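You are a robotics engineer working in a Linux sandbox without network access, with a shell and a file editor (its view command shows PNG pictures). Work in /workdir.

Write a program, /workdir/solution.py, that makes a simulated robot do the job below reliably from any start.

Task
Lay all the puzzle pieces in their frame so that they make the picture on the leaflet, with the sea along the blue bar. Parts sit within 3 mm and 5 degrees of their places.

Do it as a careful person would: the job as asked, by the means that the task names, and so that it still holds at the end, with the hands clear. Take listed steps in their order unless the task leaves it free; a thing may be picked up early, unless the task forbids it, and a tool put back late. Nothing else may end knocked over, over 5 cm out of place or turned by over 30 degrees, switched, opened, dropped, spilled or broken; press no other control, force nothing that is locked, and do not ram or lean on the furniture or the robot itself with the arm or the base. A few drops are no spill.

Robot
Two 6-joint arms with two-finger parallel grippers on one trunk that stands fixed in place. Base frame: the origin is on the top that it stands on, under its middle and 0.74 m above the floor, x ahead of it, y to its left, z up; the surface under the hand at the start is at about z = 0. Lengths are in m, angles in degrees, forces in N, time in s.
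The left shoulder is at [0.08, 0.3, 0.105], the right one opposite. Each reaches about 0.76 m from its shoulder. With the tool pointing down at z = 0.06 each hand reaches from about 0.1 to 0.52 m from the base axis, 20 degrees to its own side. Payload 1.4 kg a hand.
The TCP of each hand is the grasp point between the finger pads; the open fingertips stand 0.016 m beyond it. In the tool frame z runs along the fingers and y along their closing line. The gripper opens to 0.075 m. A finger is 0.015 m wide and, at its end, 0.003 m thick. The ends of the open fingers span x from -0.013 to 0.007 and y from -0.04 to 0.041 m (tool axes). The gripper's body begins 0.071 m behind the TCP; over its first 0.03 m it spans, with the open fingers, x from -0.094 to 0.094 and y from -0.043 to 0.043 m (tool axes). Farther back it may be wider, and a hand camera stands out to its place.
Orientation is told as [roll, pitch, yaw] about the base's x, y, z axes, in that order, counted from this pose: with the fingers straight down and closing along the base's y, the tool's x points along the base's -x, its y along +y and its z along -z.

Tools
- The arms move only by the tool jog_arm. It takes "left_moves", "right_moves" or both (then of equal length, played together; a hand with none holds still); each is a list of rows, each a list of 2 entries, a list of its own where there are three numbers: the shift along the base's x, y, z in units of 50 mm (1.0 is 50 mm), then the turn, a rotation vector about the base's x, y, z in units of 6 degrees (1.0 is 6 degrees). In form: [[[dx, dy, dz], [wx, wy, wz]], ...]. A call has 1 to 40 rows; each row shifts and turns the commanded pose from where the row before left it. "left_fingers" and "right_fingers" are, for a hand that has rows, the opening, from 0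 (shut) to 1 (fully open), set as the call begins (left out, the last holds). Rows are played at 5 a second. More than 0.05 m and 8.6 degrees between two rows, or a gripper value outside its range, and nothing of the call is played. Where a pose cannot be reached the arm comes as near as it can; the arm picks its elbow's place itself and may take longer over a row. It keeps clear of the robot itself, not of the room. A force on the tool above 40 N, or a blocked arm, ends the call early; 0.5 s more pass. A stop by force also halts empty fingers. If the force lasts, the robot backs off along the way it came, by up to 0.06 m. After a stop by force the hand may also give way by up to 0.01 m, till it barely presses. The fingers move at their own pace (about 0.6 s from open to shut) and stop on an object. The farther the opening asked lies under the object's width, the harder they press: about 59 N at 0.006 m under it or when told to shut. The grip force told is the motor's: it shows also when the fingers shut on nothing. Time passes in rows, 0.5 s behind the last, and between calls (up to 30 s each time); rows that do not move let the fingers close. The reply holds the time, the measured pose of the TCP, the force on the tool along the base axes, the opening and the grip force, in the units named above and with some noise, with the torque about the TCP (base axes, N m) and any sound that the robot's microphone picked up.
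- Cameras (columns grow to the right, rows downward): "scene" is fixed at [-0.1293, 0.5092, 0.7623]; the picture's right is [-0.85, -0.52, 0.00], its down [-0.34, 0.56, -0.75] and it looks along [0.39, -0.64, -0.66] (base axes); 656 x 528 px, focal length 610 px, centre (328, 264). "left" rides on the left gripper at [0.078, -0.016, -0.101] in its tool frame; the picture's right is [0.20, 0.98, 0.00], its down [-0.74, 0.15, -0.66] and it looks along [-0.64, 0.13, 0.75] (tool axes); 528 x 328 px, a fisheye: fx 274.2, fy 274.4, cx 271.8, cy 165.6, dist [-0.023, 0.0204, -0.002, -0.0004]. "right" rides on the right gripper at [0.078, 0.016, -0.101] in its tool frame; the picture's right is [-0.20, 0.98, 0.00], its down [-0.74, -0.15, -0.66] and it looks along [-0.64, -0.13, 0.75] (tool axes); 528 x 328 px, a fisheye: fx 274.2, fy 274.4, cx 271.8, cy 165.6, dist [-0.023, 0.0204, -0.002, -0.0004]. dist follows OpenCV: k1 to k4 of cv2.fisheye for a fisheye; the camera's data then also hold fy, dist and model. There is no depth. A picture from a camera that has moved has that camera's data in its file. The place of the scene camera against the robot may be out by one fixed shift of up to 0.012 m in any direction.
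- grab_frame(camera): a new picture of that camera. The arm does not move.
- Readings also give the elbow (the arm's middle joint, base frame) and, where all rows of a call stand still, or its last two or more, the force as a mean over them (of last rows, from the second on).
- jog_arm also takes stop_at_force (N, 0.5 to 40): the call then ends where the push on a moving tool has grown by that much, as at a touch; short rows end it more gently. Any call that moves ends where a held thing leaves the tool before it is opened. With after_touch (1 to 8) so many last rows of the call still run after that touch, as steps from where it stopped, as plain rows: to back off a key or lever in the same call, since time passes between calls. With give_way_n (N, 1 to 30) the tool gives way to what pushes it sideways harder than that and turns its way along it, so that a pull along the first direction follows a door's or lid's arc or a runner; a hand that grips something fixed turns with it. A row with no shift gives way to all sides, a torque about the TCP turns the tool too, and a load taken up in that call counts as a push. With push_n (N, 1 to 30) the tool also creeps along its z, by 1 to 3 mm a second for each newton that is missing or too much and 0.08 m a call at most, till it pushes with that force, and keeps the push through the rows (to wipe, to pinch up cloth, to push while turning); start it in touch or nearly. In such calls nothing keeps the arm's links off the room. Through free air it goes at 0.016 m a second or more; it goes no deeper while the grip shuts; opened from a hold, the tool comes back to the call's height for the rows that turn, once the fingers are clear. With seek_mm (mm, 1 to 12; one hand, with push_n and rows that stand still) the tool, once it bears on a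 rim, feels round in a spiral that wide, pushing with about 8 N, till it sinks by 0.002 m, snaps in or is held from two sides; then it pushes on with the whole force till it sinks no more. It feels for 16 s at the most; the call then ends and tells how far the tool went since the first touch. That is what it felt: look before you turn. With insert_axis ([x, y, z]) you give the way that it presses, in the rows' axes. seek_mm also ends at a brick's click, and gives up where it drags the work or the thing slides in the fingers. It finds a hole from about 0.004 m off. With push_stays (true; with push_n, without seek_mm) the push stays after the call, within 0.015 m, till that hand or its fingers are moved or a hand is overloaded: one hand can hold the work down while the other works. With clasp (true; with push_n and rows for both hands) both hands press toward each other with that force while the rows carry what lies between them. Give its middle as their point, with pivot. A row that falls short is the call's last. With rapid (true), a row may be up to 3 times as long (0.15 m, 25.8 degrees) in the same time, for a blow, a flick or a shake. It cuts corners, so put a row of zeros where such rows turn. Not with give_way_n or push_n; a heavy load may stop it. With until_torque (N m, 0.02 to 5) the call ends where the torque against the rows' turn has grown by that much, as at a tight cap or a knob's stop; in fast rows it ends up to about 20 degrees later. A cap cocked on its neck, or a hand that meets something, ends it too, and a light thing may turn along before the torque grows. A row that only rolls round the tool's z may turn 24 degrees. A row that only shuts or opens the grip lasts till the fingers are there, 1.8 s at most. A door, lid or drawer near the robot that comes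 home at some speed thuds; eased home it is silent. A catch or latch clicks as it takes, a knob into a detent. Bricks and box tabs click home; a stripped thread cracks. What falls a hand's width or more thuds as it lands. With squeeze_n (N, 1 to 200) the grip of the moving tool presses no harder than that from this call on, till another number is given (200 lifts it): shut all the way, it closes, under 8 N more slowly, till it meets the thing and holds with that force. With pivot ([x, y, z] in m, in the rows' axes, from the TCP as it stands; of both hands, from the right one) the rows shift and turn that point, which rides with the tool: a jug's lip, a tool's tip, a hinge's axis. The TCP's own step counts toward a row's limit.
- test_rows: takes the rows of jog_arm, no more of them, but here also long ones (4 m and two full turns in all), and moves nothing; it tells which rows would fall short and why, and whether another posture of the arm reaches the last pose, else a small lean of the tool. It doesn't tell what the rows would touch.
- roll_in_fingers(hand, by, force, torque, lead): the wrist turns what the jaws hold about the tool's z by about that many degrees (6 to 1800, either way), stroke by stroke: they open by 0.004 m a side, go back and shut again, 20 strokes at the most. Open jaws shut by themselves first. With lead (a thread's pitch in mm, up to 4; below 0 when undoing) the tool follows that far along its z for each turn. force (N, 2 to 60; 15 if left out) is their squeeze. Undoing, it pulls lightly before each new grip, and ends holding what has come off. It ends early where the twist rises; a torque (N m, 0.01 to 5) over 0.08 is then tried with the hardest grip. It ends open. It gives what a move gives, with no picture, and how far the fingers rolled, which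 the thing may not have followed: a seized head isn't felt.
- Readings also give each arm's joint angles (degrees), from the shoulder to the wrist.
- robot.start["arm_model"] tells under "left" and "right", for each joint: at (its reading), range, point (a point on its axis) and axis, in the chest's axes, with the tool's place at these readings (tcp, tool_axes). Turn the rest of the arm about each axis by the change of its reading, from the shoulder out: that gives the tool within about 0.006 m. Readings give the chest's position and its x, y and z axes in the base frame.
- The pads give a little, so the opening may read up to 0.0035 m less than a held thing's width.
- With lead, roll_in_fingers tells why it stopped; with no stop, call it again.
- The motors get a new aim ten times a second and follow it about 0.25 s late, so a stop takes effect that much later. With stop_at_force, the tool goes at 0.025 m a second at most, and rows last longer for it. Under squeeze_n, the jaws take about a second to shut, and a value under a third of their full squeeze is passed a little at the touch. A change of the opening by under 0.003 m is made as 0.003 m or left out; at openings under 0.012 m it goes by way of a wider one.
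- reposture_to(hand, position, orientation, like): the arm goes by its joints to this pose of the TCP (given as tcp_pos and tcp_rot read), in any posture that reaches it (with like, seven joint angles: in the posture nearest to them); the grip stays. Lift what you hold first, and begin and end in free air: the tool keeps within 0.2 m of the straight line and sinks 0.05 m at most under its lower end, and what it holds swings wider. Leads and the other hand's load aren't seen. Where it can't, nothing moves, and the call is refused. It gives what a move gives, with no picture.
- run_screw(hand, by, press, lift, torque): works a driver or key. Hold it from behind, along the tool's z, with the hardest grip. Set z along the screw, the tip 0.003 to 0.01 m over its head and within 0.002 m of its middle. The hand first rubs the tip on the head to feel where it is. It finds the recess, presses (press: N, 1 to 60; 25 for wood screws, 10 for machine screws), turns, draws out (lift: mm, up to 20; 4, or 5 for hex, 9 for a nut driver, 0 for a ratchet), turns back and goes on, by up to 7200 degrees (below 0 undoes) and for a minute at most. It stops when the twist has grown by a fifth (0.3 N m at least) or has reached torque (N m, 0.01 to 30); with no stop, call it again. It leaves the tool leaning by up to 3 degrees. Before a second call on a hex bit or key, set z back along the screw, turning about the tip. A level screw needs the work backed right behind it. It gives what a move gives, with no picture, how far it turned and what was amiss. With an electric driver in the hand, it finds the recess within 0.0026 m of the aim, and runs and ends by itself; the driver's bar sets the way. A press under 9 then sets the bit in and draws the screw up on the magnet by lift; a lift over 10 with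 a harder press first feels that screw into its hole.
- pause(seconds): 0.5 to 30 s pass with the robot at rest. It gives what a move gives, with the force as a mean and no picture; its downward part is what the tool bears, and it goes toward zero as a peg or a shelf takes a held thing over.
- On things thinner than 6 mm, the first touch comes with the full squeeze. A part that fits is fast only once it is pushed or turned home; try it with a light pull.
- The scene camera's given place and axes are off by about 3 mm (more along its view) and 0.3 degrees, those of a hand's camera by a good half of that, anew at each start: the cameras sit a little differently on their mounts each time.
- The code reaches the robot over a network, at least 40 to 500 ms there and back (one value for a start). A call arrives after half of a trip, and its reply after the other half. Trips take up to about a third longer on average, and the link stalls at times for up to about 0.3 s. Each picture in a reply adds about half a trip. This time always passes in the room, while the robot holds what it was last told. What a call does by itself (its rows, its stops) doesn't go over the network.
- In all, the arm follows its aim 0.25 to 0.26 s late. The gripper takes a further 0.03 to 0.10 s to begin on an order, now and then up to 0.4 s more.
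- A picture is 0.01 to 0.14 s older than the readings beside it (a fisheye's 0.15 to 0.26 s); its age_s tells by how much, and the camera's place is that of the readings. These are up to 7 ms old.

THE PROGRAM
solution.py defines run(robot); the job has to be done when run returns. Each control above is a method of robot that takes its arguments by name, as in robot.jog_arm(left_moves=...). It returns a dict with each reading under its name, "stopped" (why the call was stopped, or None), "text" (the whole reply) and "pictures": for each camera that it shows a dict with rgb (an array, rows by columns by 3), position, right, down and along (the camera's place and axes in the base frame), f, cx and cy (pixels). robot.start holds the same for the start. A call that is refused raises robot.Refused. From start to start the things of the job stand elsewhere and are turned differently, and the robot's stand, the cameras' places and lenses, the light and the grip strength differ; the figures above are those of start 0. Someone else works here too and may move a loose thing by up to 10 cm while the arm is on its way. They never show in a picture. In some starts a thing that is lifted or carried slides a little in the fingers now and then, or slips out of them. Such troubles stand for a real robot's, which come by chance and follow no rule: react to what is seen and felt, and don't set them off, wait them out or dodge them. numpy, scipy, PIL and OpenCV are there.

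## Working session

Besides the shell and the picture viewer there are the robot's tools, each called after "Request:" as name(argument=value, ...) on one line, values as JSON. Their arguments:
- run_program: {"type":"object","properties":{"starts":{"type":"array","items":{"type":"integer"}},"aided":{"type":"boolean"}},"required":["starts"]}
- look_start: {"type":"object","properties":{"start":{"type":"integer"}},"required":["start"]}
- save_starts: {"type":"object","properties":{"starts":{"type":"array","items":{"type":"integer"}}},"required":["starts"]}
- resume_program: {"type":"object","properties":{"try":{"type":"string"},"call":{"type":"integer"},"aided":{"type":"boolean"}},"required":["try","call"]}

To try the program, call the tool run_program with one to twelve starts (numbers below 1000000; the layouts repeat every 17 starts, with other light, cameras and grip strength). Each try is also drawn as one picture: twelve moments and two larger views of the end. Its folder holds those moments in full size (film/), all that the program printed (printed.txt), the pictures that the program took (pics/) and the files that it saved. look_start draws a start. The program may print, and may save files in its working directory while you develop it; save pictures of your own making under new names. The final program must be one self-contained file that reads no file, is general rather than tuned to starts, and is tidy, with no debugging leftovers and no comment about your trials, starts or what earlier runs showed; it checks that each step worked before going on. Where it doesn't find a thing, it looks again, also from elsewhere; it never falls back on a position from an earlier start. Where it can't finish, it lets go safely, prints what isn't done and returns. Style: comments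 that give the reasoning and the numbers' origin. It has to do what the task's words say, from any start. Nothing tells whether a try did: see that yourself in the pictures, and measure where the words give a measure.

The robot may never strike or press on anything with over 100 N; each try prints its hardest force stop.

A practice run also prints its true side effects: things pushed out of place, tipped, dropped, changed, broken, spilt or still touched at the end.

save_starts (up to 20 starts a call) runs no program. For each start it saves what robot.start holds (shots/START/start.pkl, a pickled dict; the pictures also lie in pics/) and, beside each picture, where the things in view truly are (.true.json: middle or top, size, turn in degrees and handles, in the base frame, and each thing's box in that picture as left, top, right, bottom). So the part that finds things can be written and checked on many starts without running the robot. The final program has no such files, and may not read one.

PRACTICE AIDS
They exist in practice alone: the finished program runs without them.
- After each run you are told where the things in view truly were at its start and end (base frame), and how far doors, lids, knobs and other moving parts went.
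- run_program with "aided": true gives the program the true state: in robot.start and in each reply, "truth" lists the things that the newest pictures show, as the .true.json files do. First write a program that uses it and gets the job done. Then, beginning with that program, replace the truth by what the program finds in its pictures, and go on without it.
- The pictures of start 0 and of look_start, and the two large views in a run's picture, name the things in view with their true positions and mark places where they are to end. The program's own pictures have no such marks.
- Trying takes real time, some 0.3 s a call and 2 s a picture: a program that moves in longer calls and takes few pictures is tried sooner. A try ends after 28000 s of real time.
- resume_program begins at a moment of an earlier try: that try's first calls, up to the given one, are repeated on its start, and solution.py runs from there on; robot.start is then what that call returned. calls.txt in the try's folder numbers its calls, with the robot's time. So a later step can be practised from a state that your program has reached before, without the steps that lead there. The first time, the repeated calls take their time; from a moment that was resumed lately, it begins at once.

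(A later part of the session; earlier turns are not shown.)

```bash
cd /workdir && cat src/a_model.py src/b_vision.py src/dbg.py build.sh
```

```text
"""Lay the 13 pieces of the seaside puzzle in their frame, sea along the blue bar.

The cut and the print of the puzzle are kept as a drawing. Pieces and frame are
found by matching that drawing to the pictures, and measured by fitting its
edges. The arms' readings are too coarse for the 1.2 mm gap between pieces, so
each piece is taken by its knob and lined up with its neighbours in one and the
same picture before it is lowered. A piece that no arm can both fetch and lay is
first set down where that can be done.

Lengths are in mm and angles in degrees; poses are 4 x 4 matrices.
"""
from collections import Counter, namedtuple

import cv2
import numpy as np
from scipy.optimize import minimize
from scipy.spatial.transform import Rotation

inv = np.linalg.inv
norm = np.linalg.norm


# ------------------------------------------------------------------ geometry

def pose(shift=(0, 0, 0), turn=(0, 0, 0)):
    """A pose from a shift and a rotation vector or matrix."""
    m = np.eye(4)
    m[:3, :3] = turn if np.ndim(turn) == 2 else cv2.Rodrigues(np.radians(turn))[0]
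    m[:3, 3] = shift
    return m


def flat(x, y, z, yaw):
    return pose((x, y, z), (0, 0, yaw))


def euler(axes, angles):
    return Rotation.from_euler(axes, angles, degrees=True).as_matrix()


def moved(m, points):
    return points @ m[:3, :3].T + m[:3, 3]


def yaw_of(m):
    return np.degrees(np.arctan2(m[1, 0] - m[0, 1], m[0, 0] + m[1, 1]))


def tilt_of(m):
    return np.degrees(np.arccos(np.clip(m[2, 2], -1, 1)))


def levelled(m):
    return flat(*m[:3, 3], yaw_of(m))


def at_height(m, z):
    return pose((m[0, 3], m[1, 3], z), m[:3, :3])


def difference(a, b):
    """Shift and rotation vector that lead from pose b to pose a."""
    turn = Rotation.from_matrix(a[:3, :3] @ b[:3, :3].T).as_rotvec(degrees=True)
    return np.r_[a[:3, 3] - b[:3, 3], turn]


def apart(a, b):
    return norm(a[:2, 3] - b[:2, 3])


def unit(v, soft=1e-9):
    return v / (norm(v, axis=-1, keepdims=True) + soft)


def with_z(points, z=0):
    return np.c_[points, np.full(len(points), z)]


# ---------------------------------------------------------------- the puzzle
# Sizes and colours are measured in close pictures of the puzzle and its leaflet.
# The print is 224 x 168 with its origin at the lower left. Pieces 0 to 11 run
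# row by row from there, 12 is the round sun. A piece's pose is that of its top
# face under the knob; the frame's is that of the middle of the finished picture.

PITCH, THICKNESS, GAP = 56, 6, 1.2
KNOB_RADIUS, KNOB_HEIGHT = 6.5, 18
SUN, SUN_MIDDLE, SUN_RADIUS = 12, (168, 112), 16
PIECES = range(13)
FRAME, FRAME_TOP = 13, 14
FRAME_INNER, FRAME_OUTER = (-112.7, -84.7, 112.7, 84.7), (-126.9, -101.8, 126.9, 98.9)
BLUE_BAR = (-112.7, -101.8, 112.7, -84.7)
WOOD, BAR_BLUE, SIDE_BROWN = (175, 128, 78), (60, 115, 200), (60, 50, 40)

# Half a tab as (along the side, outward), and for each joint (piece with the
# tab, piece with the notch) the tab's offset from the side's middle and its scale.
TAB = np.array([(6.3, 0), (3.6, 1.8), (6.05, 6), (5.25, 9.7), (2.1, 11.55)])
JOINTS = {(1, 0): (5, 1.14), (2, 1): (-5, 1), (3, 2): (-5, 1), (4, 5): (-5, 1),
          (5, 6): (-2.5, 1), (6, 7): (-5, 1), (9, 8): (2.5, 1.14), (10, 9): (-2.5, 1.14),
          (11, 10): (2.5, 1), (0, 4): (5, 1.14), (5, 1): (-5, 1), (2, 6): (-5, 1),
          (7, 3): (5, 1), (4, 8): (-5, 1), (9, 5): (-2.5, 1), (6, 10): (-5, 1.14),
          (11, 7): (5, 1)}


def oval(x, y, a, b):
    t = np.linspace(0, 2 * np.pi, int(12 + 2 * a), endpoint=False)
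    return np.c_[x + a * np.cos(t), y + b * np.sin(t)]


def box(left, low, right, high):
    return np.array([(left, low), (right, low), (right, high), (left, high)])


def stroke(width, *points):
    points = np.array(points)
    sides = unit(np.diff(points, axis=0))[:, ::-1] * (width / 2, -width / 2)
    return [(a + s, b + s, b - s, a - s) for a, b, s in zip(points, points[1:], sides)]


def wave(level, height, period, crest):
    x = np.arange(-4, 230, 2)
    y = level + height * np.cos(2 * np.pi * (x - crest) / period)
    return np.r_[np.c_[x, y], [(228, -4), (-4, -4)]]


def drawing():
    """The print over the sky, as (colour, polygon) from back to front."""
    ray = np.array([(15, -4.1), (42, 0), (15, 4.1)])
    layers = [
        ((250, 145, 30), [ray @ euler("z", a)[:2, :2] + SUN_MIDDLE for a in range(0, 360, 30)]),
        ((245, 205, 40), [oval(*SUN_MIDDLE, SUN_RADIUS, SUN_RADIUS)]),
        # Cloud, kite and birds.
        ((240, 238, 235), [oval(15.8, 142.8, 10.4, 8.2), oval(29.1, 149.15, 12.6, 10.4),
                           oval(45, 142.8, 10.1, 8.25), oval(30.2, 138.1, 10.35, 8.5)]),
        ((80, 50, 130), stroke(1.6, (87.6, 127.8), (80.7, 117.5), (87.45, 109.2), (73.9, 97.3))),
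        ((135, 60, 160), [[(82.95, 161.1), (98.6, 151.1), (87.6, 127.4), (69.4, 147.9)]]),
        ((35, 45, 60), [part for x, y in ((132.15, 157.7), (206.15, 154.5))
                        for part in stroke(1.7, (x - 9, y), (x - 4.45, y + 3.65), (x, y),
                                           (x + 4.45, y + 3.65), (x + 9, y))]),
        # Sea, island and boat.
        ((55, 160, 200), [wave(70.47, 2.4, 32.05, 119.9)]),
        ((35, 125, 195), [wave(47.03, 3.05, 37.42, 139.9)]),
        ((30, 90, 170), [wave(20.2, 3, 44.8, 114.2)]),
        ((238, 210, 135), [oval(14.63, 0.18, 59.5, 50.3)]),
        ((220, 50, 45), [[(71.44, 57), (129.6, 56.5), (118.7, 40.15), (83, 40.15)]]),
        ((240, 238, 235), [[(75.8, 60.1), (102, 60), (102.1, 104.5)]]),
        ((235, 200, 35), [[(105.2, 60), (125.5, 60.2), (105.3, 95.4)]]),
        # Two fish and their eyes.
        ((250, 160, 45), [oval(147.85, 15.1, 11.3, 6.85), [(138.9, 15), (128.6, 23), (128.6, 7.2)]]),
        ((250, 115, 165), [oval(197.1, 37.05, 11.3, 6.85), [(206.2, 37), (216.4, 45), (216.4, 29)]]),
        ((35, 45, 60), [oval(153.75, 16.7, 1.4, 1.4), oval(191.3, 38.6, 1.25, 1.25)])]
    # The plant: five pairs of leaves, dark and light by turns, and the stem.
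    for i, (y, w, low, tip, high) in enumerate((
            (43.74, 25.96, 1.7, 15.2, 11.5), (54.76, 22.76, 3.5, 16, 11.8),
            (67.26, 19.76, 2.1, 15.3, 11.1), (78.5, 16.67, 3, 16, 11.5),
            (90.5, 13.46, 2.5, 15.6, 11.8))):
        leaf = np.array([(0, 0), (0.7 * w, low), (w, tip), (0.33 * w, high)])
        layers.append(((105, 175, 70) if i % 2 else (50, 135, 60),
                       [leaf * (side, 1) + (24.6, y) for side in (1, -1)]))
    layers.append(((35, 115, 50), stroke(2.5, (24.5, 28), (24.5, 100.8))))
    return [(colour, np.array(shape)) for colour, shapes in layers for shape in shapes]


def painted(per_mm):
    y = np.arange(168 * per_mm)[:, None, None] / per_mm
    sky = np.array((205, 228, 240)) - (y - 70) / 98 * np.array((95, 38, 10))
    image = np.repeat(sky.clip(0, 255).astype(np.uint8), 224 * per_mm, axis=1)
    for colour, shape in DRAWING:
        cv2.fillPoly(image, [np.int32(np.round(shape * per_mm * 16))], colour, shift=4)
    return image


DRAWING = drawing()
PRINT = painted(8)


def print_colour(points):
    x, y = np.clip(points * 8 + 0.5, 0, np.array(PRINT.shape[1::-1]) - 1).astype(int).T
    return PRINT[y, x].astype(float)


def middle(k):
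    return np.array(SUN_MIDDLE if k == SUN else ((k % 4 + 0.5) * PITCH, (k // 4 + 0.5) * PITCH))


def home(k):
    """Where piece k belongs, in the frame's axes."""
    return flat(*(middle(k) - (112, 84)), 0, 0)


def outline(k):
    """The rim of piece k, anticlockwise about its knob: half a gap inside the cut."""
    if k == SUN:
        return oval(0, 0, SUN_RADIUS - GAP / 2, SUN_RADIUS - GAP / 2)
    cut = []
    for out, step in zip(np.array(((0, -1), (1, 0), (0, 1), (-1, 0))), (-4, 1, 4, -1)):
        along = np.array((-out[1], out[0]))
        corner = PITCH / 2 * (out - along)
        if np.allclose(corner + middle(k), SUN_MIDDLE):
            cut += [corner + SUN_RADIUS * (along * np.sin(a) - out * np.cos(a))
                    for a in np.linspace(0, np.pi / 2, 9)]
        else:
            cut.append(corner)
        for joint, way in (((k, k + step), 1), ((k + step, k), -1)):
            if joint in JOINTS:
                offset, scale = JOINTS[joint]
                cut += [out * (PITCH / 2 + way * u) + along * v + abs(along) * offset
                        for v, u in np.r_[TAB * (-1, 1), TAB[::-1]] * scale]
    after = unit(np.roll(cut, -1, 0) - cut)[:, ::-1] * (1, -1)
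    before = np.roll(after, 1, 0)
    return cut - GAP / 2 * (before + after) / (1 + (before * after).sum(1, keepdims=True))


def neighbours(k):
    return [j for j in PIECES if 0 < norm(middle(j) - middle(k)) <= PITCH]


def depth_in(polygon, points):
    """How far each point lies inside the polygon (below 0: outside)."""
    polygon = np.float32(polygon)
    return np.array([cv2.pointPolygonTest(polygon, (x, y), True) for x, y in points[:, :2].tolist()])


def sampled(line, spacing=1.3, closed=True):
    """Points along a line, kept off its corners, and the line's direction at each."""
    points, ways = [], []
    for a, b in zip(line, np.roll(line, -1, 0) if closed else line[1:]):
        n = max(2, int(norm(b - a) / spacing))
        points += [a + (b - a) * i / n for i in range(1, n)]
        ways += [unit(b - a)] * (n - 1)
    return np.array(points), np.array(ways)


# Edge points with their direction, the colour on their left less that on their
# right, and whether a side wall drops away on their right.
Edges = namedtuple("Edges", "points ways steps walls")


def edges(points, ways, steps, wall=False, z=0):
    return Edges(with_z(points, z), with_z(ways), np.zeros((len(points), 3)) + steps,
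                 np.full(len(points), wall))


def joined(parts):
    return Edges(*map(np.concatenate, zip(*parts)))


def piece_edges(k):
    points, ways = sampled(OUTLINES[k])
    inside = print_colour(points + ways[:, ::-1] * (-1, 1) + middle(k))
    rim = edges(points, ways, inside - SIDE_BROWN, wall=True)
    points, ways = map(np.concatenate, zip(*(sampled(shape) for _, shape in DRAWING)))
    left = ways[:, ::-1] * (-0.5, 0.5)
    steps = print_colour(points + left) - print_colour(points - left)
    keep = (norm(steps, axis=1) > 25) & (depth_in(OUTLINES[k], points - middle(k)) > 2)
    return joined([rim, edges(points[keep] - middle(k), ways[keep], steps[keep])])


def frame_edges():
    parts = []
    for line in (box(*FRAME_OUTER), box(*FRAME_INNER)[::-1]):
        points, ways = sampled(line, 2)
        blue = depth_in(box(*BLUE_BAR), points) > -0.1
        parts.append(edges(points, ways, np.where(blue[:, None], BAR_BLUE, WOOD) - 40, wall=True))
    for end in np.roll(box(*BLUE_BAR), 1, 0).reshape(2, 2, 2):
        parts.append(edges(*sampled(end, closed=False), np.subtract(BAR_BLUE, WOOD)))
    return joined(parts)


OUTLINES = [outline(k) for k in PIECES]
EDGES = [piece_edges(k) for k in PIECES] + [frame_edges()]
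# The knob with a margin, for masking what it hides.
KNOB = np.concatenate([with_z(oval(0, 0, KNOB_RADIUS + 2, KNOB_RADIUS + 2)[::3], z)
                       for z in (0, KNOB_HEIGHT)])


# -------------------------------------------------------------------- seeing

# RGB to brightness, blue-to-orange and green-to-pink, as a rotation.
OPPONENT = np.float32(unit(np.array([(1, 1, 1), (1, 0, -1), (1, -2, 1)]))).T

# A fitted group of things: its pose and that pose's covariance, and for each
# member its pose in the group, the share of its edges in sight and the share of
# those that were found; score is that last share for the whole group.
Fit = namedtuple("Fit", "pose covariance places seen found score")


class View:
    """A picture, its camera's pose, and a mask of what the hand hides in it."""

    def __init__(self, picture, camera):
        self.lens, self.camera = picture, camera
        self.image = cv2.GaussianBlur(np.float32(picture["rgb"]), (0, 0), 0.5) @ OPPONENT
        self.hidden = np.ones(self.image.shape[:2], np.uint8)
        self.hidden[3:-3, 3:-3] = 0

    def pixels(self, points):
        lens = self.lens
        local = (points - self.camera[:3, 3]) @ self.camera[:3, :3]
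        if lens.get("model") == "fisheye":
            r = np.hypot(local[..., 0], local[..., 1]) + 1e-9
            angle = np.minimum(np.arctan2(r, local[..., 2]), 1.6)
            scale = angle * np.polyval([*lens["dist"][::-1], 1], angle ** 2) / r
        else:
            scale = 1 / np.maximum(local[..., 2], 1)
        focal = (lens["f"], lens.get("fy", lens["f"]))
        return local[..., :2] * scale[..., None] * focal + (lens["cx"], lens["cy"])

    def cover(self, mask, points, margin=1):
        """Mark the convex hull of the points in the mask."""
        hull = cv2.convexHull(np.int32(np.round(self.pixels(points))))
        cv2.fillConvexPoly(mask, hull, 1)
        cv2.polylines(mask, [hull], True, 1, 2 * margin)

    def plan(self, grid, z):
        """The picture laid on the plane at height z, and where that shows nothing."""
        at = self.pixels(np.dstack([grid, np.full(grid.shape[:2], z)]))
        return read(self.image, at), read(self.hidden, at, cv2.INTER_NEAREST) > 0

    def find_edges(self, model, reach):
        """Search across each edge, up to reach pixels either way, for its colour step.

        Gives the pixels found, the edges' normals there and a quality from 0 to 1.
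        """
        at = self.pixels(model.points)
        along = unit(self.pixels(model.points + 0.1 * model.ways) - at)
        right = along[:, ::-1] * (-1, 1)
        offsets = np.arange(-reach - 1, reach + 1.1, 0.5)
        line = at[:, None] + right[:, None] * offsets[:, None]
        profile = sum(read(self.image, line + i * along[:, None], cv2.INTER_CUBIC)
                      for i in (-1, 0, 1)) / 3
        steps, offsets = profile[:, :-4] - profile[:, 4:], offsets[2:-2]
        size = norm(steps, axis=2)
        # Behind a wall that faces away lies ground of any brightness: go by hue there.
        away = np.cross(model.ways, self.camera[:3, 3] - model.points)[:, 2] > 0
        weights = np.where((model.walls & away)[:, None], (0.3, 1, 1), 1)
        alike = (unit(steps * weights[:, None])
                 * unit(model.steps @ OPPONENT * weights)[:, None]).sum(2)
        quality = (alike * size / (size + 15) * np.exp(-0.5 * (offsets / reach) ** 2))[:, 1:-1]
        quality *= (size[:, 1:-1] >= size[:, :-2]) & (size[:, 1:-1] > size[:, 2:])
        rows, best = np.arange(len(at)), quality.argmax(1)
        a, b, c = (size[rows, best + i] for i in range(3))
        offset = offsets[best + 1] + 0.25 * np.clip((a - c) / (a - 2 * b + c - 1e-6), -1, 1)
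        return at + right * offset[:, None], right, quality[rows, best]

    def fit(self, guess, places, spread, reaches, loose=False, models=EDGES):
        """Fit a group of things, given as {thing: pose in the group}, to the picture.

        spread is how far the guess may be out (3 shifts, 3 turns); reaches are the
        search widths, coarse to fine. With loose, each piece may sit off its place by
        its play. A last unknown takes up the blur that makes bright rims look larger.
        """
        things = list(places)
        play = [(1, 1, 1.2) if loose and k != FRAME else (1e-3,) * 3 for k in things]
        prior = np.diag(np.r_[spread, np.ravel(play), 0.1] ** -2.0)
        x = np.zeros(len(prior))
        owner = np.concatenate([np.full(len(models[k].points), i) for i, k in enumerate(things)])
        member = np.eye(len(things))[owner]

        def arrange():
            group = guess @ pose(x[:3], x[3:6])
            own = {k: places[k] @ flat(dx, dy, 0, turn)
                   for k, (dx, dy, turn) in zip(things, x[6:-1].reshape(-1, 3))}
            return group, own, joined(
                models[k]._replace(points=moved(group @ m, models[k].points),
                                   ways=models[k].ways @ (group @ m)[:3, :3].T)
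                for k, m in own.items())

        group, own, model = arrange()
        for reach in reaches:
            hidden = self.hidden.copy()
            for k in things:
                if k in PIECES:
                    self.cover(hidden, moved(group @ own[k], KNOB))
            target, normal, quality = self.find_edges(model, reach)
            seen = read(hidden, self.pixels(model.points), cv2.INTER_NEAREST) == 0
            quality *= seen & (quality > 0.25) & (read(hidden, target, cv2.INTER_NEAREST) == 0)
            noise = max(reach / 4, 0.4)

            def misses(points):
                return ((self.pixels(points) - target) * normal).sum(1) + x[-1] * model.walls

            for _ in range(3):
                miss = misses(model.points)
                slope = np.stack([misses(model.points + 0.1 * axis) - miss
                                  for axis in group[:3, :3].T], 1) / 0.1
                local = moved(inv(group), model.points)
                lever = local - np.array([own[k][:3, 3] for k in things])[owner]
                single = np.c_[slope[:, :2], np.radians(np.cross(lever, slope)[:, 2])]
                jacobian = np.c_[slope, np.radians(np.cross(local, slope)),
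                                 (member[:, :, None] * single[:, None]).reshape(len(miss), -1),
                                 model.walls]
                # Neighbouring points share pixels, so each counts as a third.
                weighted = jacobian.T * quality / (1 + (miss / noise) ** 2) ** 2 / noise ** 2 / 3
                covariance = inv(weighted @ jacobian + prior)
                x -= covariance @ (weighted @ miss + prior @ x)
                group, own, model = arrange()
        found = (quality > 0) & (abs(misses(model.points)) < 0.8)
        axes = np.kron(np.eye(2), group[:3, :3])
        return Fit(group, axes @ covariance[:6, :6] @ axes.T, own,
                   dict(zip(things, seen @ member / member.sum(0))),
                   dict(zip(things, found @ member / np.maximum(seen @ member, 1))),
                   found.sum() / max(seen.sum(), 1))


def read(image, at, how=cv2.INTER_LINEAR):
    grid = np.float32(at).reshape(len(at), -1, 2)
    values = cv2.remap(image, grid, None, how, borderMode=cv2.BORDER_REPLICATE)
    return values.reshape(at.shape[:-1] + image.shape[2:])


def camera_of(picture):
    axes = np.array([picture["right"], picture["down"], picture["along"]]).T
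    return pose(np.multiply(picture["position"], 1000), Rotation.from_matrix(axes).as_matrix())


def table_grid(cell, centre=(0, 0), radius=np.inf):
    """Grid points around centre, on the part of the table that the arms reach."""
    low = np.maximum(np.subtract(centre, radius), (-120, -860))
    high = np.minimum(np.add(centre, radius), (640, 860))
    return np.dstack(np.meshgrid(*(np.arange(a, b, cell) for a, b in zip(low, high))))


def hue(colours):
    """The colour's direction, fading out for greys: glare and shade hardly change it."""
    return unit(colours[..., 1:], 8 + 0.06 * colours[..., :1])


class Finder:
    """Rough search of a whole picture for pieces and frame, at any turn."""

    CELL = 2.5      # with 8 degree steps, a rim 35 mm out is at most one cell off
    TURNS = np.arange(0, 360, 8)
    RADIUS = 17     # cells that hold the largest piece

    def __init__(self):
        cells = np.dstack(np.mgrid[-self.RADIUS:self.RADIUS + 1, -self.RADIUS:self.RADIUS + 1])
        self.disc = norm(cells, axis=2) <= self.RADIUS + 0.5
        self.cells = cells[self.disc]
        self.kinds = [(k, turn) for k in range(SUN) for turn in self.TURNS] + [(SUN, 0)]
        templates = np.float32([self.template(*kind) for kind in self.kinds])
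        self.weights = norm(templates[..., :6], axis=2) + norm(templates[..., 6:], axis=2)
        self.weights /= self.weights.sum(1, keepdims=True)
        self.templates = templates.reshape(len(templates), -1)

    def template(self, k, turn):
        """Per cell: the colour gradient of the piece's edges (6 values) and its hue (2)."""
        axes, model = euler("z", turn)[:2, :2], EDGES[k]
        x, y = np.int32(np.round(model.points[:, :2] @ axes.T / self.CELL)).T + self.RADIUS
        left = (model.ways[:, :2] @ axes.T)[:, ::-1] * (-1, 1)
        steps = unit(model.steps @ OPPONENT * (0.5, 1, 1))
        gradient = np.zeros(self.disc.shape + (6,))
        np.add.at(gradient, (y, x), (left[:, :, None] * steps[:, None]).reshape(-1, 6) / len(x))
        rim = (OUTLINES[k] @ axes.T / self.CELL + self.RADIUS) * 16
        inside = cv2.fillPoly(np.zeros(self.disc.shape), [np.int32(rim)], 1, shift=4)[self.disc]
        inside *= norm(self.cells, axis=1) * self.CELL > KNOB_RADIUS + 2
        colours = print_colour(self.cells[:, ::-1] * self.CELL @ axes + middle(k)) @ OPPONENT
        return np.c_[gradient[self.disc], 0.4 * hue(colours) * inside[:, None] / inside.sum()]

    def pieces(self, view, centre=(0, 0), radius=np.inf, z=10):
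        """Likely places of pieces, best first, each with its guesses (score, piece, pose)."""
        grid = table_grid(self.CELL / 2, centre, radius)
        image, hidden = view.plan(grid, z)
        image = cv2.GaussianBlur(image, (0, 0), 1.2)
        dimmed = image * np.float32((0.5, 1, 1))
        gradient = unit(np.dstack([np.gradient(dimmed, axis=1), np.gradient(dimmed, axis=0)]), 3)
        features = (np.dstack([gradient, hue(image)]) * ~hidden[..., None])[::2, ::2]
        grid, shown = grid[::2, ::2], np.float32(~hidden[::2, ::2])
        # Only places with the colour of wood at the height of a knob's top are tried.
        top, covered = view.plan(grid, z + KNOB_HEIGHT - 3)
        busy = cv2.blur(norm(features[..., :6], axis=2), (15, 15)) > 0.2
        spots = np.argwhere((hue(top)[..., 0] > 0.3) & busy & ~covered)
        border = [(self.RADIUS, self.RADIUS)] * 2
        features, shown = np.pad(features, border + [(0, 0)]), np.pad(shown, border)
        scores = np.zeros((len(spots), len(self.kinds)), np.float32)
        for i in range(0, len(spots), 500):
            rows, columns = (spots[i:i + 500, None] + self.cells + self.RADIUS).transpose(2, 0, 1)
            scores[i:i + 500] = (features[rows, columns].reshape(len(rows), -1) @ self.templates.T
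                                 / np.maximum(shown[rows, columns] @ self.weights.T, 0.7))
        best, places = scores.max(1), []
        while len(places) < 30 and best.max(initial=0) > 0.4:
            distance = norm(spots - spots[best.argmax()], axis=1) * self.CELL
            near, guesses = np.flatnonzero(distance < 10), {}
            for kind in np.argsort(-scores[near].max(0))[:30]:
                (k, turn), spot = self.kinds[kind], near[scores[near, kind].argmax()]
                guesses.setdefault(k, (scores[spot, kind], k, flat(*grid[tuple(spots[spot])], z, turn)))
            places.append(list(guesses.values())[:3])
            best[distance < 25] = 0
        return places

    @staticmethod
    def frame(view, centre=(0, 0), radius=np.inf):
        """The likeliest pose of the frame: wood, with a blue bar, on grey. Gives its score too."""
        cell, half = 4, 44
        grid = table_grid(cell, centre, radius)
        image, hidden = view.plan(grid, FRAME_TOP)
        hues = np.pad(hue(image)[..., 0] * ~hidden, half)
        best = (-np.inf, None)
        for turn in range(0, 360, 3):
            template = np.zeros((2 * half + 1,) * 2, np.float32)
            for sides, value in ((np.add(FRAME_OUTER, (-12, -12, 12, 12)), -1), (FRAME_OUTER, 2),
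                                 (FRAME_INNER, 0.5), (BLUE_BAR, -4)):
                corners = box(*sides) @ euler("z", turn)[:2, :2].T / cell + half
                cv2.fillPoly(template, [np.int32(corners * 16)], value, shift=4)
            scores = cv2.matchTemplate(hues, template, cv2.TM_CCORR) / abs(template).sum()
            _, score, _, (x, y) = cv2.minMaxLoc(scores)
            if score > best[0]:
                best = (score, flat(*grid[y, x], FRAME_TOP, turn))
        return best




# ---- development only
import pickle, time, traceback
np.set_printoptions(precision=2, suppress=True, linewidth=200)
REC = None
def debug(*a):
    print(f"[{REC.n} {REC.clock:.0f}]" if REC else "", *a)
class Rec:
    def __init__(s, robot):
        s.r = robot; s.start = robot.start; s.Refused = robot.Refused; s.n = 0; s.clock = 0
        s.f = open('log.pkl', 'wb'); pickle.dump(('start', {}, robot.start), s.f)
    def __getattr__(s, n):
        fn = getattr(s.r, n)
        def g(**k):
            o = fn(**k); pickle.dump((n, k, o), s.f); s.f.flush(); s.n += 1; s.clock = o.get('clock', s.clock)
            return o
        return g
_run = run
def run(robot):
    global REC
    REC = Rec(robot); t0 = time.time()
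    try: _run(REC)
    except Exception: print(traceback.format_exc())
    print('real', time.time() - t0, 'cpu', time.process_time(), 'calls', REC.n, 'clock', REC.clock)
cd /workdir
if [ "$1" = final ]; then cat src/a_model.py src/b_vision.py src/c_arm.py src/d_job.py | grep -v '#D$' > solution.py
else cat src/a_model.py src/b_vision.py src/c_arm.py src/d_job.py src/dbg.py > solution.py; fi
```

```bash
cd /workdir && ls runs; wc -l runs/008_*/printed.txt; grep -v "^\[[0-9 .]*\]   " runs/008_start14/printed.txt | cut -c1-200 | head -120
```

```text
002_start0
003_start10
004_start4
005_start4
006_start4
006_start7
007_start4
007_start7
008_start14
008_start4
008_start7
  1974 runs/008_start14/printed.txt
   728 runs/008_start4/printed.txt
   770 runs/008_start7/printed.txt
  3472 total
[0 0] mount left [-2.37  0.49  1.53  0.14  0.01 -0.13] {'hand': np.float64(0.7808219178082192)}
[0 0] mount right [-2.24  0.25 -0.76 -0.11 -0.    0.09] {'hand': np.float64(0.8698630136986302)}
[8 23] PICK 0 left [ 91.37 434.95   7.05] q [ 63.17 -19.97  54.04 -34.32   0.63 -46.24] lean 0
[12 32] LAY 0 left [262.36 234.96  14.  ] q [ -6.01 -11.76  46.59 -36.04   1.03  94.13]
piece 0 laid, 0.4 mm from its place
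[27 57] PICK 2 left [271.87 449.72  12.8 ] q [ 45.3    1.56  35.03 -36.74   0.72  77.97] lean 0
[31 65] LAY 2 left [265.09 117.84  13.99] q [-51.63   3.2   33.12 -36.41   1.26 -89.75]
piece 2 laid, 0.4 mm from its place
[55 116] PICK 4 left [474.25  52.4    3.93] q [-25.46  48.92 -32.15 -17.38   0.45  97.97] lean 0
[61 130] LAY 4 left [319.54 230.4   13.98] q [-15.67  12.11  22.31 -34.74   0.47  -5.32]
piece 4 laid, 0.3 mm from its place
[80 161] PICK 5 left [254.6  -51.77  14.71] q [-57.79  39.63 -18.12 -22.02   0.55  29.41] lean 0
[84 170] LAY 5 left [318.53 175.45  13.98] q [-34.6    6.03  29.55 -36.53   0.5  -86.6 ]
piece 5 laid, 0.5 mm from its place
[99 200] PICK 6 left [473.4  533.38  11.29] q [ 34.63  46.47 -29.16 -17.82   0.54  98.53] lean 0
[109 222] LAY 6 left [319.65 120.92  13.97] q [-38.2   21.55   9.7  -31.35   0.64 -22.94]
piece 6 laid, 0.5 mm from its place
[152 301] PICK 7 left [481.41 147.64   5.11] q [-25.67  41.79 -19.69 -22.65   0.47 -88.11] lean 0
[156 310] LAY 7 left [317.95  63.24  13.95] q [-48.29  25.16   4.84 -30.3    0.27 -52.61]
piece 7 laid, 0.6 mm from its place
[182 351] PICK 8 left [366.39 447.33  10.5 ] q [ 21.07  24.78   6.15 -31.52   0.44 -37.85] lean 0
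[186 360] LAY 8 left [375.08 230.63  13.94] q [-19.7   14.74  18.74 -33.88  -0.58 -81.11]
piece 8 laid, 0.4 mm from its place
[205 392] PICK 9 left [ 284.1  -190.3    15.21] q [-53.11  55.92 -38.72 -24.03 -24.83 103.56] lean 26
[211 407] LAY 9 left [374.27 174.17  13.92] q [ -7.18  38.94  -7.64 -13.91 -17.95  43.14]
piece 9: it does not go into its hole
[250 485] SETDOWN 9 left [144. -20.   8.] q [-56.15  28.33  11.04 -28.1  -23.63  63.55]
[261 506] PICK 3 right [ 414.09 -223.17   15.69] q [ 15.24  32.13  -4.72 -26.32   0.65  23.25] lean 0
[267 520] LAY 3 right [263.56  65.1   13.94] q [ 67.05  36.24 -11.02 -24.18   0.96  82.82]
piece 3: it does not go into its hole
[304 679] SETDOWN 3 right [260. -64.   8.] q [ 40.6   12.21  23.5  -34.95   1.83 -89.76]
[314 702] PICK 1 right [ 424.89 -115.62    8.83] q [ 23.8   34.64 -10.08 -20.38  21.62 104.05] lean 20
[322 720] LAY 1 right [262.96 176.79  13.94] q [ 66.62  50.7  -37.58 -33.31  -0.58  -5.44]
piece 1: it does not go into its hole
[358 804] SETDOWN 1 right [152. 112.   8.] q [ 75.86  32.36  -6.36 -32.41  18.66  73.12]
[370 837] PICK 1 left [148.53 106.95   7.18] q [-53.44 -10.96  47.89 -37.38   0.5   92.09] lean 0
[378 856] LAY 1 left [262.81 176.95  13.89] q [-34.66   4.94  31.1  -36.53   0.74 -16.29]
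piece 1 laid, 1.0 mm from its place
[397 893] PICK 3 left [254.78 -68.87  11.82] q [-68.8   35.13 -10.08 -25.48   0.47 -82.25] lean 0
[401 902] LAY 3 left [263.53  65.07  13.87] q [-40.67  10.45  24.9  -36.06  -0.29  89.43]
piece 3 laid, 0.2 mm from its place
[419 934] PICK 9 left [157.89  55.01   7.91] q [-59.76   5.75  31.62 -37.82   0.46  62.96] lean 0
[425 948] LAY 9 left [374.82 177.65  13.87] q [-16.03  23.25   7.7  -31.38   0.24  44.85]
piece 9 laid, 0.7 mm from its place
[469 996] PICK 11 left [267.52 357.42  10.54] q [ 14.06   1.34  35.76 -37.52   0.47  -5.49] lean 0
[473 1006] LAY 11 left [375.32  65.71  13.87] q [-40.79  36.19 -12.46 -24.17  -0.46 -40.36]
piece 11: it does not lie right
[532 1082] PICK 11 left [371.07  66.39  14.88] q [-30.76  28.68  -0.66 -28.47   0.48  79.91] lean 0
[538 1097] LAY 11 left [375.31  65.73  13.84] q [-30.64  29.59  -2.11 -27.98   0.61  79.14]
piece 11 laid, 0.6 mm from its place
[609 1158] STOP None ["right hand out of reach, approached as far as the arm can: row 27 (row 27: the arm would meet the robot's body; short by 0.011 m and 4.0 degrees)"]
piece 10: the right arm stopped short
[654 1180] STOP None ["right hand out of reach, approached as far as the arm can: row 26 (row 26: the arm would meet the robot's body; short by 0.011 m and 4.0 degrees)"]
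piece 10: the right arm stopped short
[835 1276] PICK 10 right [  41.58 -160.1     7.57] q [108.37 -18.44  52.47 -34.17   2.01  38.98] lean 0
[836 1288] STOP None ["right hand out of reach, approached as far as the arm can: row 33 (row 33: the arm would meet the robot's body; short by 0.016 m and 7.0 degrees)"]
piece 10: the right arm stopped short
[957 1431] STOP stopped in row 37 (right hand): the arm was blocked (arm near the robot's body); the commanded pose is now the measured one []
piece 10: the right arm stopped short
[970 1452] STOP None ["right hand out of reach, approached as far as the arm can: row 39 (row 39: the arm would meet the robot's body; short by 0.009 m and 5.0 degrees)"]
piece 10: the right arm stopped short
piece 10: no way to take it
[1167 1623] STOP stopped in row 40 (right hand): the arm was blocked (arm near the robot's body); the commanded pose is now the measured one []
piece 10: the right arm stopped short
[1353 1714] PICK 10 right [  40.37 -160.92    9.12] q [ 78.45  -5.22  46.46 -29.46   9.32 -30.29] lean 14
[1354 1725] STOP None ["right hand out of reach, approached as far as the arm can: row 25 (row 25: the arm would meet the robot's body; short by 0.012 m and 4.0 degrees)"]
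piece 10: the right arm stopped short
[1397 1745] STOP None ["right hand out of reach, approached as far as the arm can: row 25 (row 25: the arm would meet the robot's body; short by 0.004 m and 1.0 degrees)"]
piece 10: the right arm stopped short
[1404 1757] PICK 12 left [443.2  417.84  10.16] q [ 18.77  40.49 -18.63 -22.32   0.46  19.7 ] lean 0
piece 12: there is no place to take it to
piece 12: there is no place to take it to
piece 12: there is no place to take it to
piece 12: there is no place to take it to
piece 12: there is no place to take it to
piece 12: there is no place to take it to
piece 12: there is no place to take it to
piece 12: there is no place to take it to
piece 12: there is no place to take it to
piece 12: there is no place to take it to
piece 12: there is no place to take it to
piece 12: there is no place to take it to
piece 12: there is no place to take it to
[1570 1801] STOP None ['left hand out of reach, approached as far as the arm can: row 3 (row 3: joint 4 at its end (1 is at the shoulder); short by 0.015 m and 1.0 degrees)']
Traceback (most recent call last):
  File "solution.py", line 1411, in run
    try: _run(REC)
         ~~~~^^^^^
  File "solution.py", line 1386, in run
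    job.finish()
    ~~~~~~~~~~^^
  File "solution.py", line 1380, in finish
    arm.park()
    ~~~~~~~~^^
  File "solution.py", line 746, in park
    self.travel(self.upright(200, 520 * self.side, 120, 0))
    ~~~~~~~~~~~^^^^^^^^^^^^^^^^^^^^^^^^^^^^^^^^^^^^^^^^^^^^
  File "solution.py", line 696, in travel
    self.go(*self.way(self.tool(self.aim), tool), opening=opening)
    ~~~~~~~^^^^^^^^^^^^^^^^^^^^^^^^^^^^^^^^^^^^^^^^^^^^^^^^^^^^^^^
  File "solution.py", line 680, in go
    self.play(commands + (self.dither(aim + self.bias) if exact else []), opening)
    ~~~~~~~~~^^^^^^^^^^^^^^^^^^^^^^^^^^^^^^^^^^^^^^^^^^^^^^^^^^^^^^^^^^^^^^^^^^^^^
  File "solution.py", line 630, in play
    raise Trouble(f"the {self.name} arm stopped short")
<run_path>.Trouble: the left arm stopped short

real 2161.547609806061 cpu 312.082307328 calls 1570 clock 1801.0
```

```bash
cd /workdir && awk '/LAY 9 left/{c++} c==1' runs/008_start14/printed.txt | grep -v "frame\|best place\|grip" | cut -c1-190 | head -130
```

```text
[211 407] LAY 9 left [374.27 174.17  13.92] q [ -7.18  38.94  -7.64 -13.91 -17.95  43.14]
[212 411]   go l [377.5  176.87  74.  ] err [-2.9   3.39 -2.17  0.59 -0.53  0.15] dq [ 0.24 -1.22  2.1  -1.37  0.65  0.12] 
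[213 411]   try 0 height 39.2 top 42.2 miss 7.50 tilt 1.9 [-3.56  1.54 39.15  5.74 -0.7   0.42]
[214 416]   go l [375.39 176.56  42.47] err [-0.48  1.45 -1.95  0.09 -0.34 -0.19] dq [ 0.11 -0.26  0.73 -0.71  0.23 -0.24] X
[215 416]   try 1 height 6.9 top 8.5 miss 2.24 tilt 2.4 [-1.78 -0.08  6.9  -0.88  2.27 -0.65]
[216 418]   dip -0.77 dq [ 0.1   0.61  0.06 -0.05 -0.    0.05]
[217 423]   go l [375.57 176.96  43.69] err [-1.6   0.97 -4.37  0.21  0.62 -0.14] dq [ 0.04  0.52  0.38 -0.22  0.19 -0.13] X
[218 423]   try 2 height 5.8 top 6.3 miss 1.77 tilt 1.3 [-1.32 -0.48  5.76 -0.23 -0.85 -0.59]
[219 425]   dip -0.99 dq [ 0.07  0.88  0.01 -0.03  0.02 -0.02]
[220 430]   go l [375.27 176.2   43.72] err [-0.96  0.2  -3.9   0.33  0.71  0.19] dq [-0.03  0.59  0.15 -0.09  0.15  0.3 ] X
[221 430]   try 3 height 6.2 top 6.5 miss 1.51 tilt 0.4 [ 1.31 -0.66  6.16 -0.28 -0.36 -0.31]
[222 432]   dip -0.91 dq [-0.01  0.42 -0.02  0.02 -0.05  0.07]
[223 436]   go l [375.76 177.42  43.78] err [-0.22  0.63 -1.13  0.13  0.18  0.  ] dq [ 0.05  0.17  0.03  0.    0.11 -0.01] X
[224 436]   try 4 height 9.6 top 10.2 miss 1.73 tilt 0.6 [-1.36  0.99  9.57  1.21  0.07  0.06]
[225 441]   trim [ 0.    0.    0.   -0.09 -0.62 -0.51] dq [ 0.01  0.07 -0.09 -0.32  0.19 -0.  ]
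[226 441]   try 5 height 9.3 top 10.6 miss 2.01 tilt 0.7 [-0.11  2.79  9.32  1.94 -0.69 -0.43]
[227 445]   trim [ 0.    0.    0.    0.45 -0.16  0.  ] dq [ 0.03 -0.14  0.18 -0.24 -0.03  0.08]
[228 445]   try 6 height 10.2 top 11.4 miss 0.23 tilt 0.9 [ 0.3   1.4  10.18  1.68 -0.96 -0.27]
[229 447]   dip 1.35 dq [ 0.07 -0.95 -0.01  0.01 -0.03 -0.01]
[230 447]   try 7 height 8.5 top 9.5 miss 0.27 tilt 0.6 [ 0.26  1.03  8.55  1.28 -0.64 -0.26]
[231 449]   dip 1.05 dq [ 0.05 -0.77 -0.04  0.04 -0.01 -0.04]
[232 449]   try 8 height 7.9 top 8.7 miss 0.28 tilt 0.7 [ 0.22  0.91  7.93  0.79 -0.85 -0.24]
[233 454]   trim [0.   0.   0.   0.07 0.   0.  ] dq [-0.05 -0.14  0.02  0.25  0.06 -0.01]
[234 454]   try 9 height 7.4 top 7.7 miss 0.93 tilt 0.1 [ 0.07 -0.29  7.42  0.38 -0.27 -0.41]
[234 454]   BLOCKED
[235 456]   dip -0.68 dq [-0.08  0.38 -0.08  0.04 -0.04 -0.01]
[236 460]   go l [375.57 177.28  43.79] err [-0.78  0.51 -1.34 -0.03  0.24 -0.23] dq [ 0.03  0.21  0.09  0.02  0.03 -0.28] X
[237 460]   try 10 height 8.7 top 9.2 miss 1.34 tilt 0.3 [-0.63  0.07  8.69  0.96 -0.04 -0.46]
[238 465]   trim [ 0.    0.    0.   -0.17 -0.22  0.  ] dq [ 0.05  0.04 -0.03  0.37 -0.   -0.02]
[239 465]   try 11 height 9.3 top 9.7 miss 1.82 tilt 0.4 [-0.18 -0.63  9.29  0.86  0.01 -0.49]
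[240 469]   trim [ 0.    0.    0.   -0.34 -0.    0.28] dq [-0.07 -0.01  0.   -0.07  0.02  0.18]
[241 469]   try 12 height 9.0 top 9.8 miss 0.15 tilt 0.7 [ 0.25  0.93  9.01  1.4  -0.32 -0.04]
[242 471]   dip 1.13 dq [-0.16 -0.99 -0.04  0.03 -0.01  0.01]
[243 471]   try 13 height 9.0 top 9.9 miss 0.16 tilt 0.7 [ 0.27  0.93  9.03  1.37 -0.46 -0.07]
[244 474]   dip 1.14 dq [ 0.04 -0.78  0.05 -0.05  0.06 -0.06]
[245 474]   try 14 height 8.0 top 8.7 miss 0.17 tilt 0.7 [ 0.2   0.71  7.99  1.18 -0.28 -0.04]
[246 478]   trim [ 0.    0.    0.   -0.   -0.   -0.21] dq [ 0.01 -0.1  -0.   -0.02  0.02 -0.02]
[247 478]   try 15 height 6.6 top 7.0 miss 0.15 tilt 0.3 [ 0.07  0.38  6.63  0.73  0.04 -0.24]
[247 478]   BLOCKED
[248 480]   dip -0.82 dq [ 0.11 -0.22  0.01  0.02 -0.01  0.04]
[249 485]   go l [375.96 176.44  43.39] err [ 1.35  0.25  1.73  0.12 -0.51  0.11] dq [ 0.02 -0.32 -0.14 -0.08  0.14  0.15] X
piece 9: it does not go into its hole
[250 485] SETDOWN 9 left [144. -20.   8.] q [-56.15  28.33  11.04 -28.1  -23.63  63.55]
[251 489]   go l [148.47 -19.57  74.  ] err [-4.2  -1.07  1.45  0.76  0.39  0.03] dq [-0.68  0.19 -0.46  0.81 -0.05  0.78] 
[252 489]   look  off [-0.05  0.55 -0.95  0.82 -0.51  0.99]
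[253 492]   go l [148.89 -18.9   26.69] err [-1.01 -1.62  1.96  0.14  0.3   0.02] dq [-0.22  0.18 -0.63  0.64 -0.21  0.22] 
[255 495]   go l [148.37 -21.92  74.  ] err [-0.92 -1.43  1.4  -0.05  0.3  -0.2 ] dq [-0.18  0.28 -0.58  0.47 -0.26 -0.08] 
[256 495]   look 9:0.81 off [-0.05  0.55 -0.95  0.82 -0.51  0.99]
[257 502]   go l [200. 520. 120.] err [-6.79  5.69  2.18  1.06  1.07  0.22] dq [ 0.88 -0.05 -0.48  0.19  1.47 -0.66] 
[259 506]   go r [ 410.96 -225.1    74.  ] err [-2.06  5.6  -2.3   0.99  0.53  0.76] dq [ 0.48  0.12  0.32 -0.18  1.09  0.28] 
[260 506]   look 1:0.99 3:0.98 off [-0.15 -0.75 -0.33 -0.01 -0.65  0.07]
[261 506] PICK 3 right [ 414.09 -223.17   15.69] q [ 15.24  32.13  -4.72 -26.32   0.65  23.25] lean 0
[262 513]   go r [ 415.26 -222.24   35.69] err [-1.71  1.1  -2.03  0.12  0.3  -0.09] dq [ 0.12  0.05  0.43 -0.22  0.2  -0.21] X
[263 513]   knob miss [-2.25 -2.57 -1.9 ] 0.91
[264 518]   go r [ 416.64 -221.59   35.19] err [-0.44  0.42 -0.05 -0.   -0.03 -0.22] dq [ 0.06 -0.08  0.14 -0.08 -0.01 -0.28] X
[265 518]   knob miss [ 0.63 -1.55  0.19] 0.89
[267 520] LAY 3 right [263.56  65.1   13.94] q [ 67.05  36.24 -11.02 -24.18   0.96  82.82]
[268 525]   go r [261.74  66.15  74.  ] err [-4.01  2.22  3.59  0.46  0.5   0.76] dq [ 0.38 -0.29 -0.46  0.53  0.64  0.38] 
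[269 525]   unsure 0 0.66 0.89 [255.53 253.39  12.01]
[269 525]   try 0 height 37.1 top 37.7 miss 8.83 tilt 5.0 [-1.75 -5.51 37.13 -0.47 -0.64 -0.69]
[270 533]   go r [262.98  68.57  45.9 ] err [ 0.77 -0.05 -1.8  -0.53  0.29  0.01] dq [-0.12  0.72 -0.75  0.63  0.06  0.13] X
[271 533]   unsure 0 0.66 0.88 [262.48 245.02  14.76]
[271 533]   try 1 height 8.2 top 8.6 miss 2.32 tilt 0.6 [ 1.05  0.07  8.22 -0.31 -0.44  1.13]
[272 544]   trim [ 0.    0.    0.   -0.53  0.14 -0.91] dq [ 0.    0.06 -0.05 -0.13  0.09 -0.01]
[273 544]   unsure 0 0.73 0.89 [262.88 237.07  15.41]
[273 544]   try 2 height 7.8 top 8.1 miss 1.46 tilt 0.7 [-2.06  0.47  7.8  -0.24  0.4   0.17]
[274 555]   trim [ 0.    0.    0.    0.32 -0.11  0.  ] dq [ 0.07 -0.04  0.11  0.14 -0.14 -0.06]
[275 555]   try 3 height 8.1 top 8.3 miss 1.86 tilt 0.4 [ 1.03 -0.03  8.14 -0.04 -0.21  0.12]
[276 564]   trim [ 0.    0.    0.   -0.36  0.12  0.  ] dq [-0.04  0.01 -0.1   0.25 -0.14  0.04]
[277 564]   try 4 height 8.5 top 9.2 miss 1.35 tilt 0.9 [ 0.43  0.78  8.55  0.8  -0.53  0.19]
[278 574]   trim [ 0.    0.    0.   -0.18  0.28  0.  ] dq [-0.08  0.02  0.02 -0.2   0.08 -0.04]
[279 574]   try 5 height 7.8 top 8.0 miss 1.45 tilt 0.6 [-2.    0.22  7.84 -0.05  0.29  0.02]
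[280 583]   trim [ 0.    0.    0.    0.3  -0.17  0.  ] dq [ 0.03  0.05 -0.07 -0.06 -0.01 -0.02]
[281 583]   unsure 0 0.72 0.9 [263.06 233.84  14.44]
[281 583]   try 6 height 7.8 top 7.9 miss 0.62 tilt 0.6 [-1.08  0.16  7.76 -0.19  0.16 -0.02]
[282 590]   dip 0.82 dq [ 0.03 -0.74  0.13 -0.11  0.01  0.07]
[283 590]   unsure 0 0.72 0.89 [262.39 233.48  13.46]
[283 590]   try 7 height 7.5 top 7.6 miss 0.52 tilt 0.7 [-0.96  0.23  7.54 -0.17 -0.   -0.02]
[284 597]   dip 0.79 dq [ 0.04 -0.67 -0.17  0.15  0.01 -0.04]
[285 597]   try 8 height 7.4 top 7.5 miss 0.51 tilt 0.7 [-0.93  0.25  7.42  0.1  -0.14 -0.03]
[285 597]   BLOCKED
[286 605]   dip -0.52 dq [-0.05  0.32  0.   -0.01  0.08  0.04]
[287 610]   go r [261.51  66.86  42.98] err [ 0.66  0.76 -0.21 -0.06 -0.01  0.09] dq [-0.03  0.27 -0.38  0.16 -0.03  0.11] X
[288 610]   unsure 12 0.66 0.76 [244.94 230.08   8.95]
[288 610]   try 9 height 9.2 top 9.7 miss 1.11 tilt 0.5 [-1.13  1.5   9.22  0.79  0.2   0.26]
[289 619]   trim [ 0.    0.    0.    0.15  0.28 -0.  ] dq [ 0.05 -0.08  0.18 -0.28  0.02  0.05]
[290 619]   try 10 height 9.0 top 9.3 miss 0.68 tilt 0.4 [-1.48  0.6   8.97  0.38  0.37  0.19]
[291 626]   dip 0.99 dq [ 0.08 -0.58 -0.19  0.18 -0.06 -0.07]
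[292 626]   unsure 0 0.76 0.89 [260.47 234.2   13.39]
[292 626]   try 11 height 6.9 top 7.6 miss 0.95 tilt 0.4 [-1.29  0.42  6.92  0.6   0.81  0.07]
[293 634]   dip 0.7 dq [-0.04 -0.72  0.06 -0.03  0.    0.04]
[294 634]   try 12 height 6.9 top 7.5 miss 0.90 tilt 0.5 [-1.24  0.44  6.94  0.68  0.57  0.08]
[294 634]   BLOCKED
[295 643]   dip -0.59 dq [-0.07  0.37  0.03 -0.03  0.08 -0.04]
[296 648]   go r [260.88  66.92  43.25] err [-0.93 -1.27 -2.11 -0.04  0.02  0.02] dq [ 0.05 -0.24  0.87 -0.58 -0.   -0.03] X
[297 648]   try 13 height 7.5 top 7.7 miss 2.43 tilt 0.6 [-0.55 -2.04  7.48  0.04  0.26  0.45]
[298 656]   dip -0.51 dq [ 0.03  0.42 -0.01  0.   -0.01 -0.03]
[299 661]   go r [262.3   66.03  43.64] err [-1.41 -0.76 -1.92 -0.23  0.02  0.09] dq [ 0.17 -0.01  0.48 -0.25 -0.07 -0.08] X
[300 661]   try 14 height 8.3 top 8.4 miss 1.21 tilt 0.2 [0.38 0.21 8.27 0.1  0.18 0.08]
[301 671]   trim [ 0.    0.    0.   -0.2   0.11  0.  ] dq [ 0.03  0.13 -0.17  0.05 -0.13 -0.04]
[302 671]   unsure 12 0.66 0.76 [245.84 227.78  10.05]
[302 671]   try 15 height 8.4 top 8.5 miss 0.68 tilt 0.4 [-0.17  0.46  8.39  0.05  0.15  0.11]
[303 679]   dip 0.91 dq [-0.01 -0.42  0.04  0.07  0.06  0.03]
piece 3: it does not go into its hole
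[304 679] SETDOWN 3 right [260. -64.   8.] q [ 40.6   12.21  23.5  -34.95   1.83 -89.76]
[305 687]   go r [261.75 -65.55  74.  ] err [-0.27  0.32  0.05 -0.05 -0.   -0.22] dq [ 0.1  -0.01 -0.01  0.05 -0.03 -0.32] 
[306 687]   look 1:0.97 10:0.86 off [ 0.65  0.07  0.25 -0.09 -2.07 -1.24]
[307 690]   go r [261.45 -65.28  27.78] err [-5.98 -2.39  1.25 -0.96  1.33  0.52] dq [ 0.33  0.15 -0.44  1.92  0.15  0.19] 
[309 694]   go r [255.18 -67.87  74.  ] err [-2.68  0.67  3.37  0.21 -0.08  0.49] dq [ 0.38 -0.57 -0.11  0.48  0.1   0.11] 
[310 694]   look 3:0.99 10:0.89 off [ 0.65  0.08  0.23 -0.11 -2.08 -1.2 ]
[312 702]   go r [ 425.4  -117.31   74.  ] err [ 1.24 -1.12  1.99 -0.05 -0.2  -0.32] dq [-0.16 -0.06 -0.37  0.2  -0.12 -0.18] 
[313 702]   unsure 7 0.7 0.7 [315.07  61.64  10.39]
[313 702]   look 1:0.96 3:0.89 off [ 0.65  0.04  0.29 -0.16 -2.08 -1.23]
[314 702] PICK 1 right [ 424.89 -115.62    8.83] q [ 23.8   34.64 -10.08 -20.38  21.62 104.05] lean 20
[315 709]   go r [ 425.88 -116.96   28.8 ] err [ 1.    0.65  2.98  0.2  -0.38  0.05] dq [ 0.01 -0.28 -0.25  0.12  0.02  0.04] X
[316 709]   knob miss [ 0.76 -0.11  3.46] 0.91
[317 714]   go r [ 427.17 -115.66   28.28] err [ 0.85  2.62  1.76  0.28 -0.29 -0.2 ] dq [ 0.22 -0.07 -0.3  -0.15  0.16 -0.43] X
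[318 714]   knob miss [3.23 2.77 0.6 ] 0.88
[319 718]   go r [ 427.66 -116.93   28.41] err [-2.01  0.97 -0.57  0.17  0.11  0.15] dq [ 0.16 -0.27  0.58 -0.28  0.2   0.01] X
[320 718]   knob miss [ 1.45 -0.01 -1.35] 0.9
[322 720] LAY 1 right [262.96 176.79  13.94] q [ 66.62  50.7  -37.58 -33.31  -0.58  -5.44]
[323 725]   go r [262.99 176.91  74.  ] err [-0.91  2.64  4.51  0.69 -0.29  0.5 ] dq [ 0.19 -0.13 -0.68  0.05  0.11  0.28] 
[324 725]   try 0 height 44.5 top 44.7 miss 3.84 tilt 4.2 [-3.24 -0.15 44.45 -0.03  0.29  2.03]
[325 731]   go r [262.46 176.94  43.97] err [-0.54 -2.    2.82 -0.48  0.14  0.02] dq [-0.01  0.04 -0.79  1.25 -0.04  0.05] X
[326 731]   try 1 height 12.2 top 14.3 miss 3.34 tilt 2.6 [ 1.97  0.62 12.22  0.66  2.79 -0.32]
[327 736]   go r [261.85 178.32  44.5 ] err [ 0.03 -2.55 -3.49 -0.85  0.44 -0.03] dq [-0.14  0.58 -0.41  0.77  0.11  0.07] X
[328 736]   try 2 height 6.5 top 6.7 miss 2.38 tilt 0.4 [ 1.64 -0.7   6.52  0.27 -0.2  -0.42]
[329 738]   dip -0.52 dq [ 0.01  0.48 -0.67  0.1   0.03  0.02]
[330 743]   go r [262.98 177.78  44.42] err [-1.05 -0.21 -1.94 -0.54  0.16  0.03] dq [ 0.12  0.7  -0.92  0.79 -0.09 -0.07] X
[331 743]   try 3 height 7.6 top 8.0 miss 1.70 tilt 0.7 [-0.21 -1.02  7.61 -0.64 -0.14  0.98]
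```

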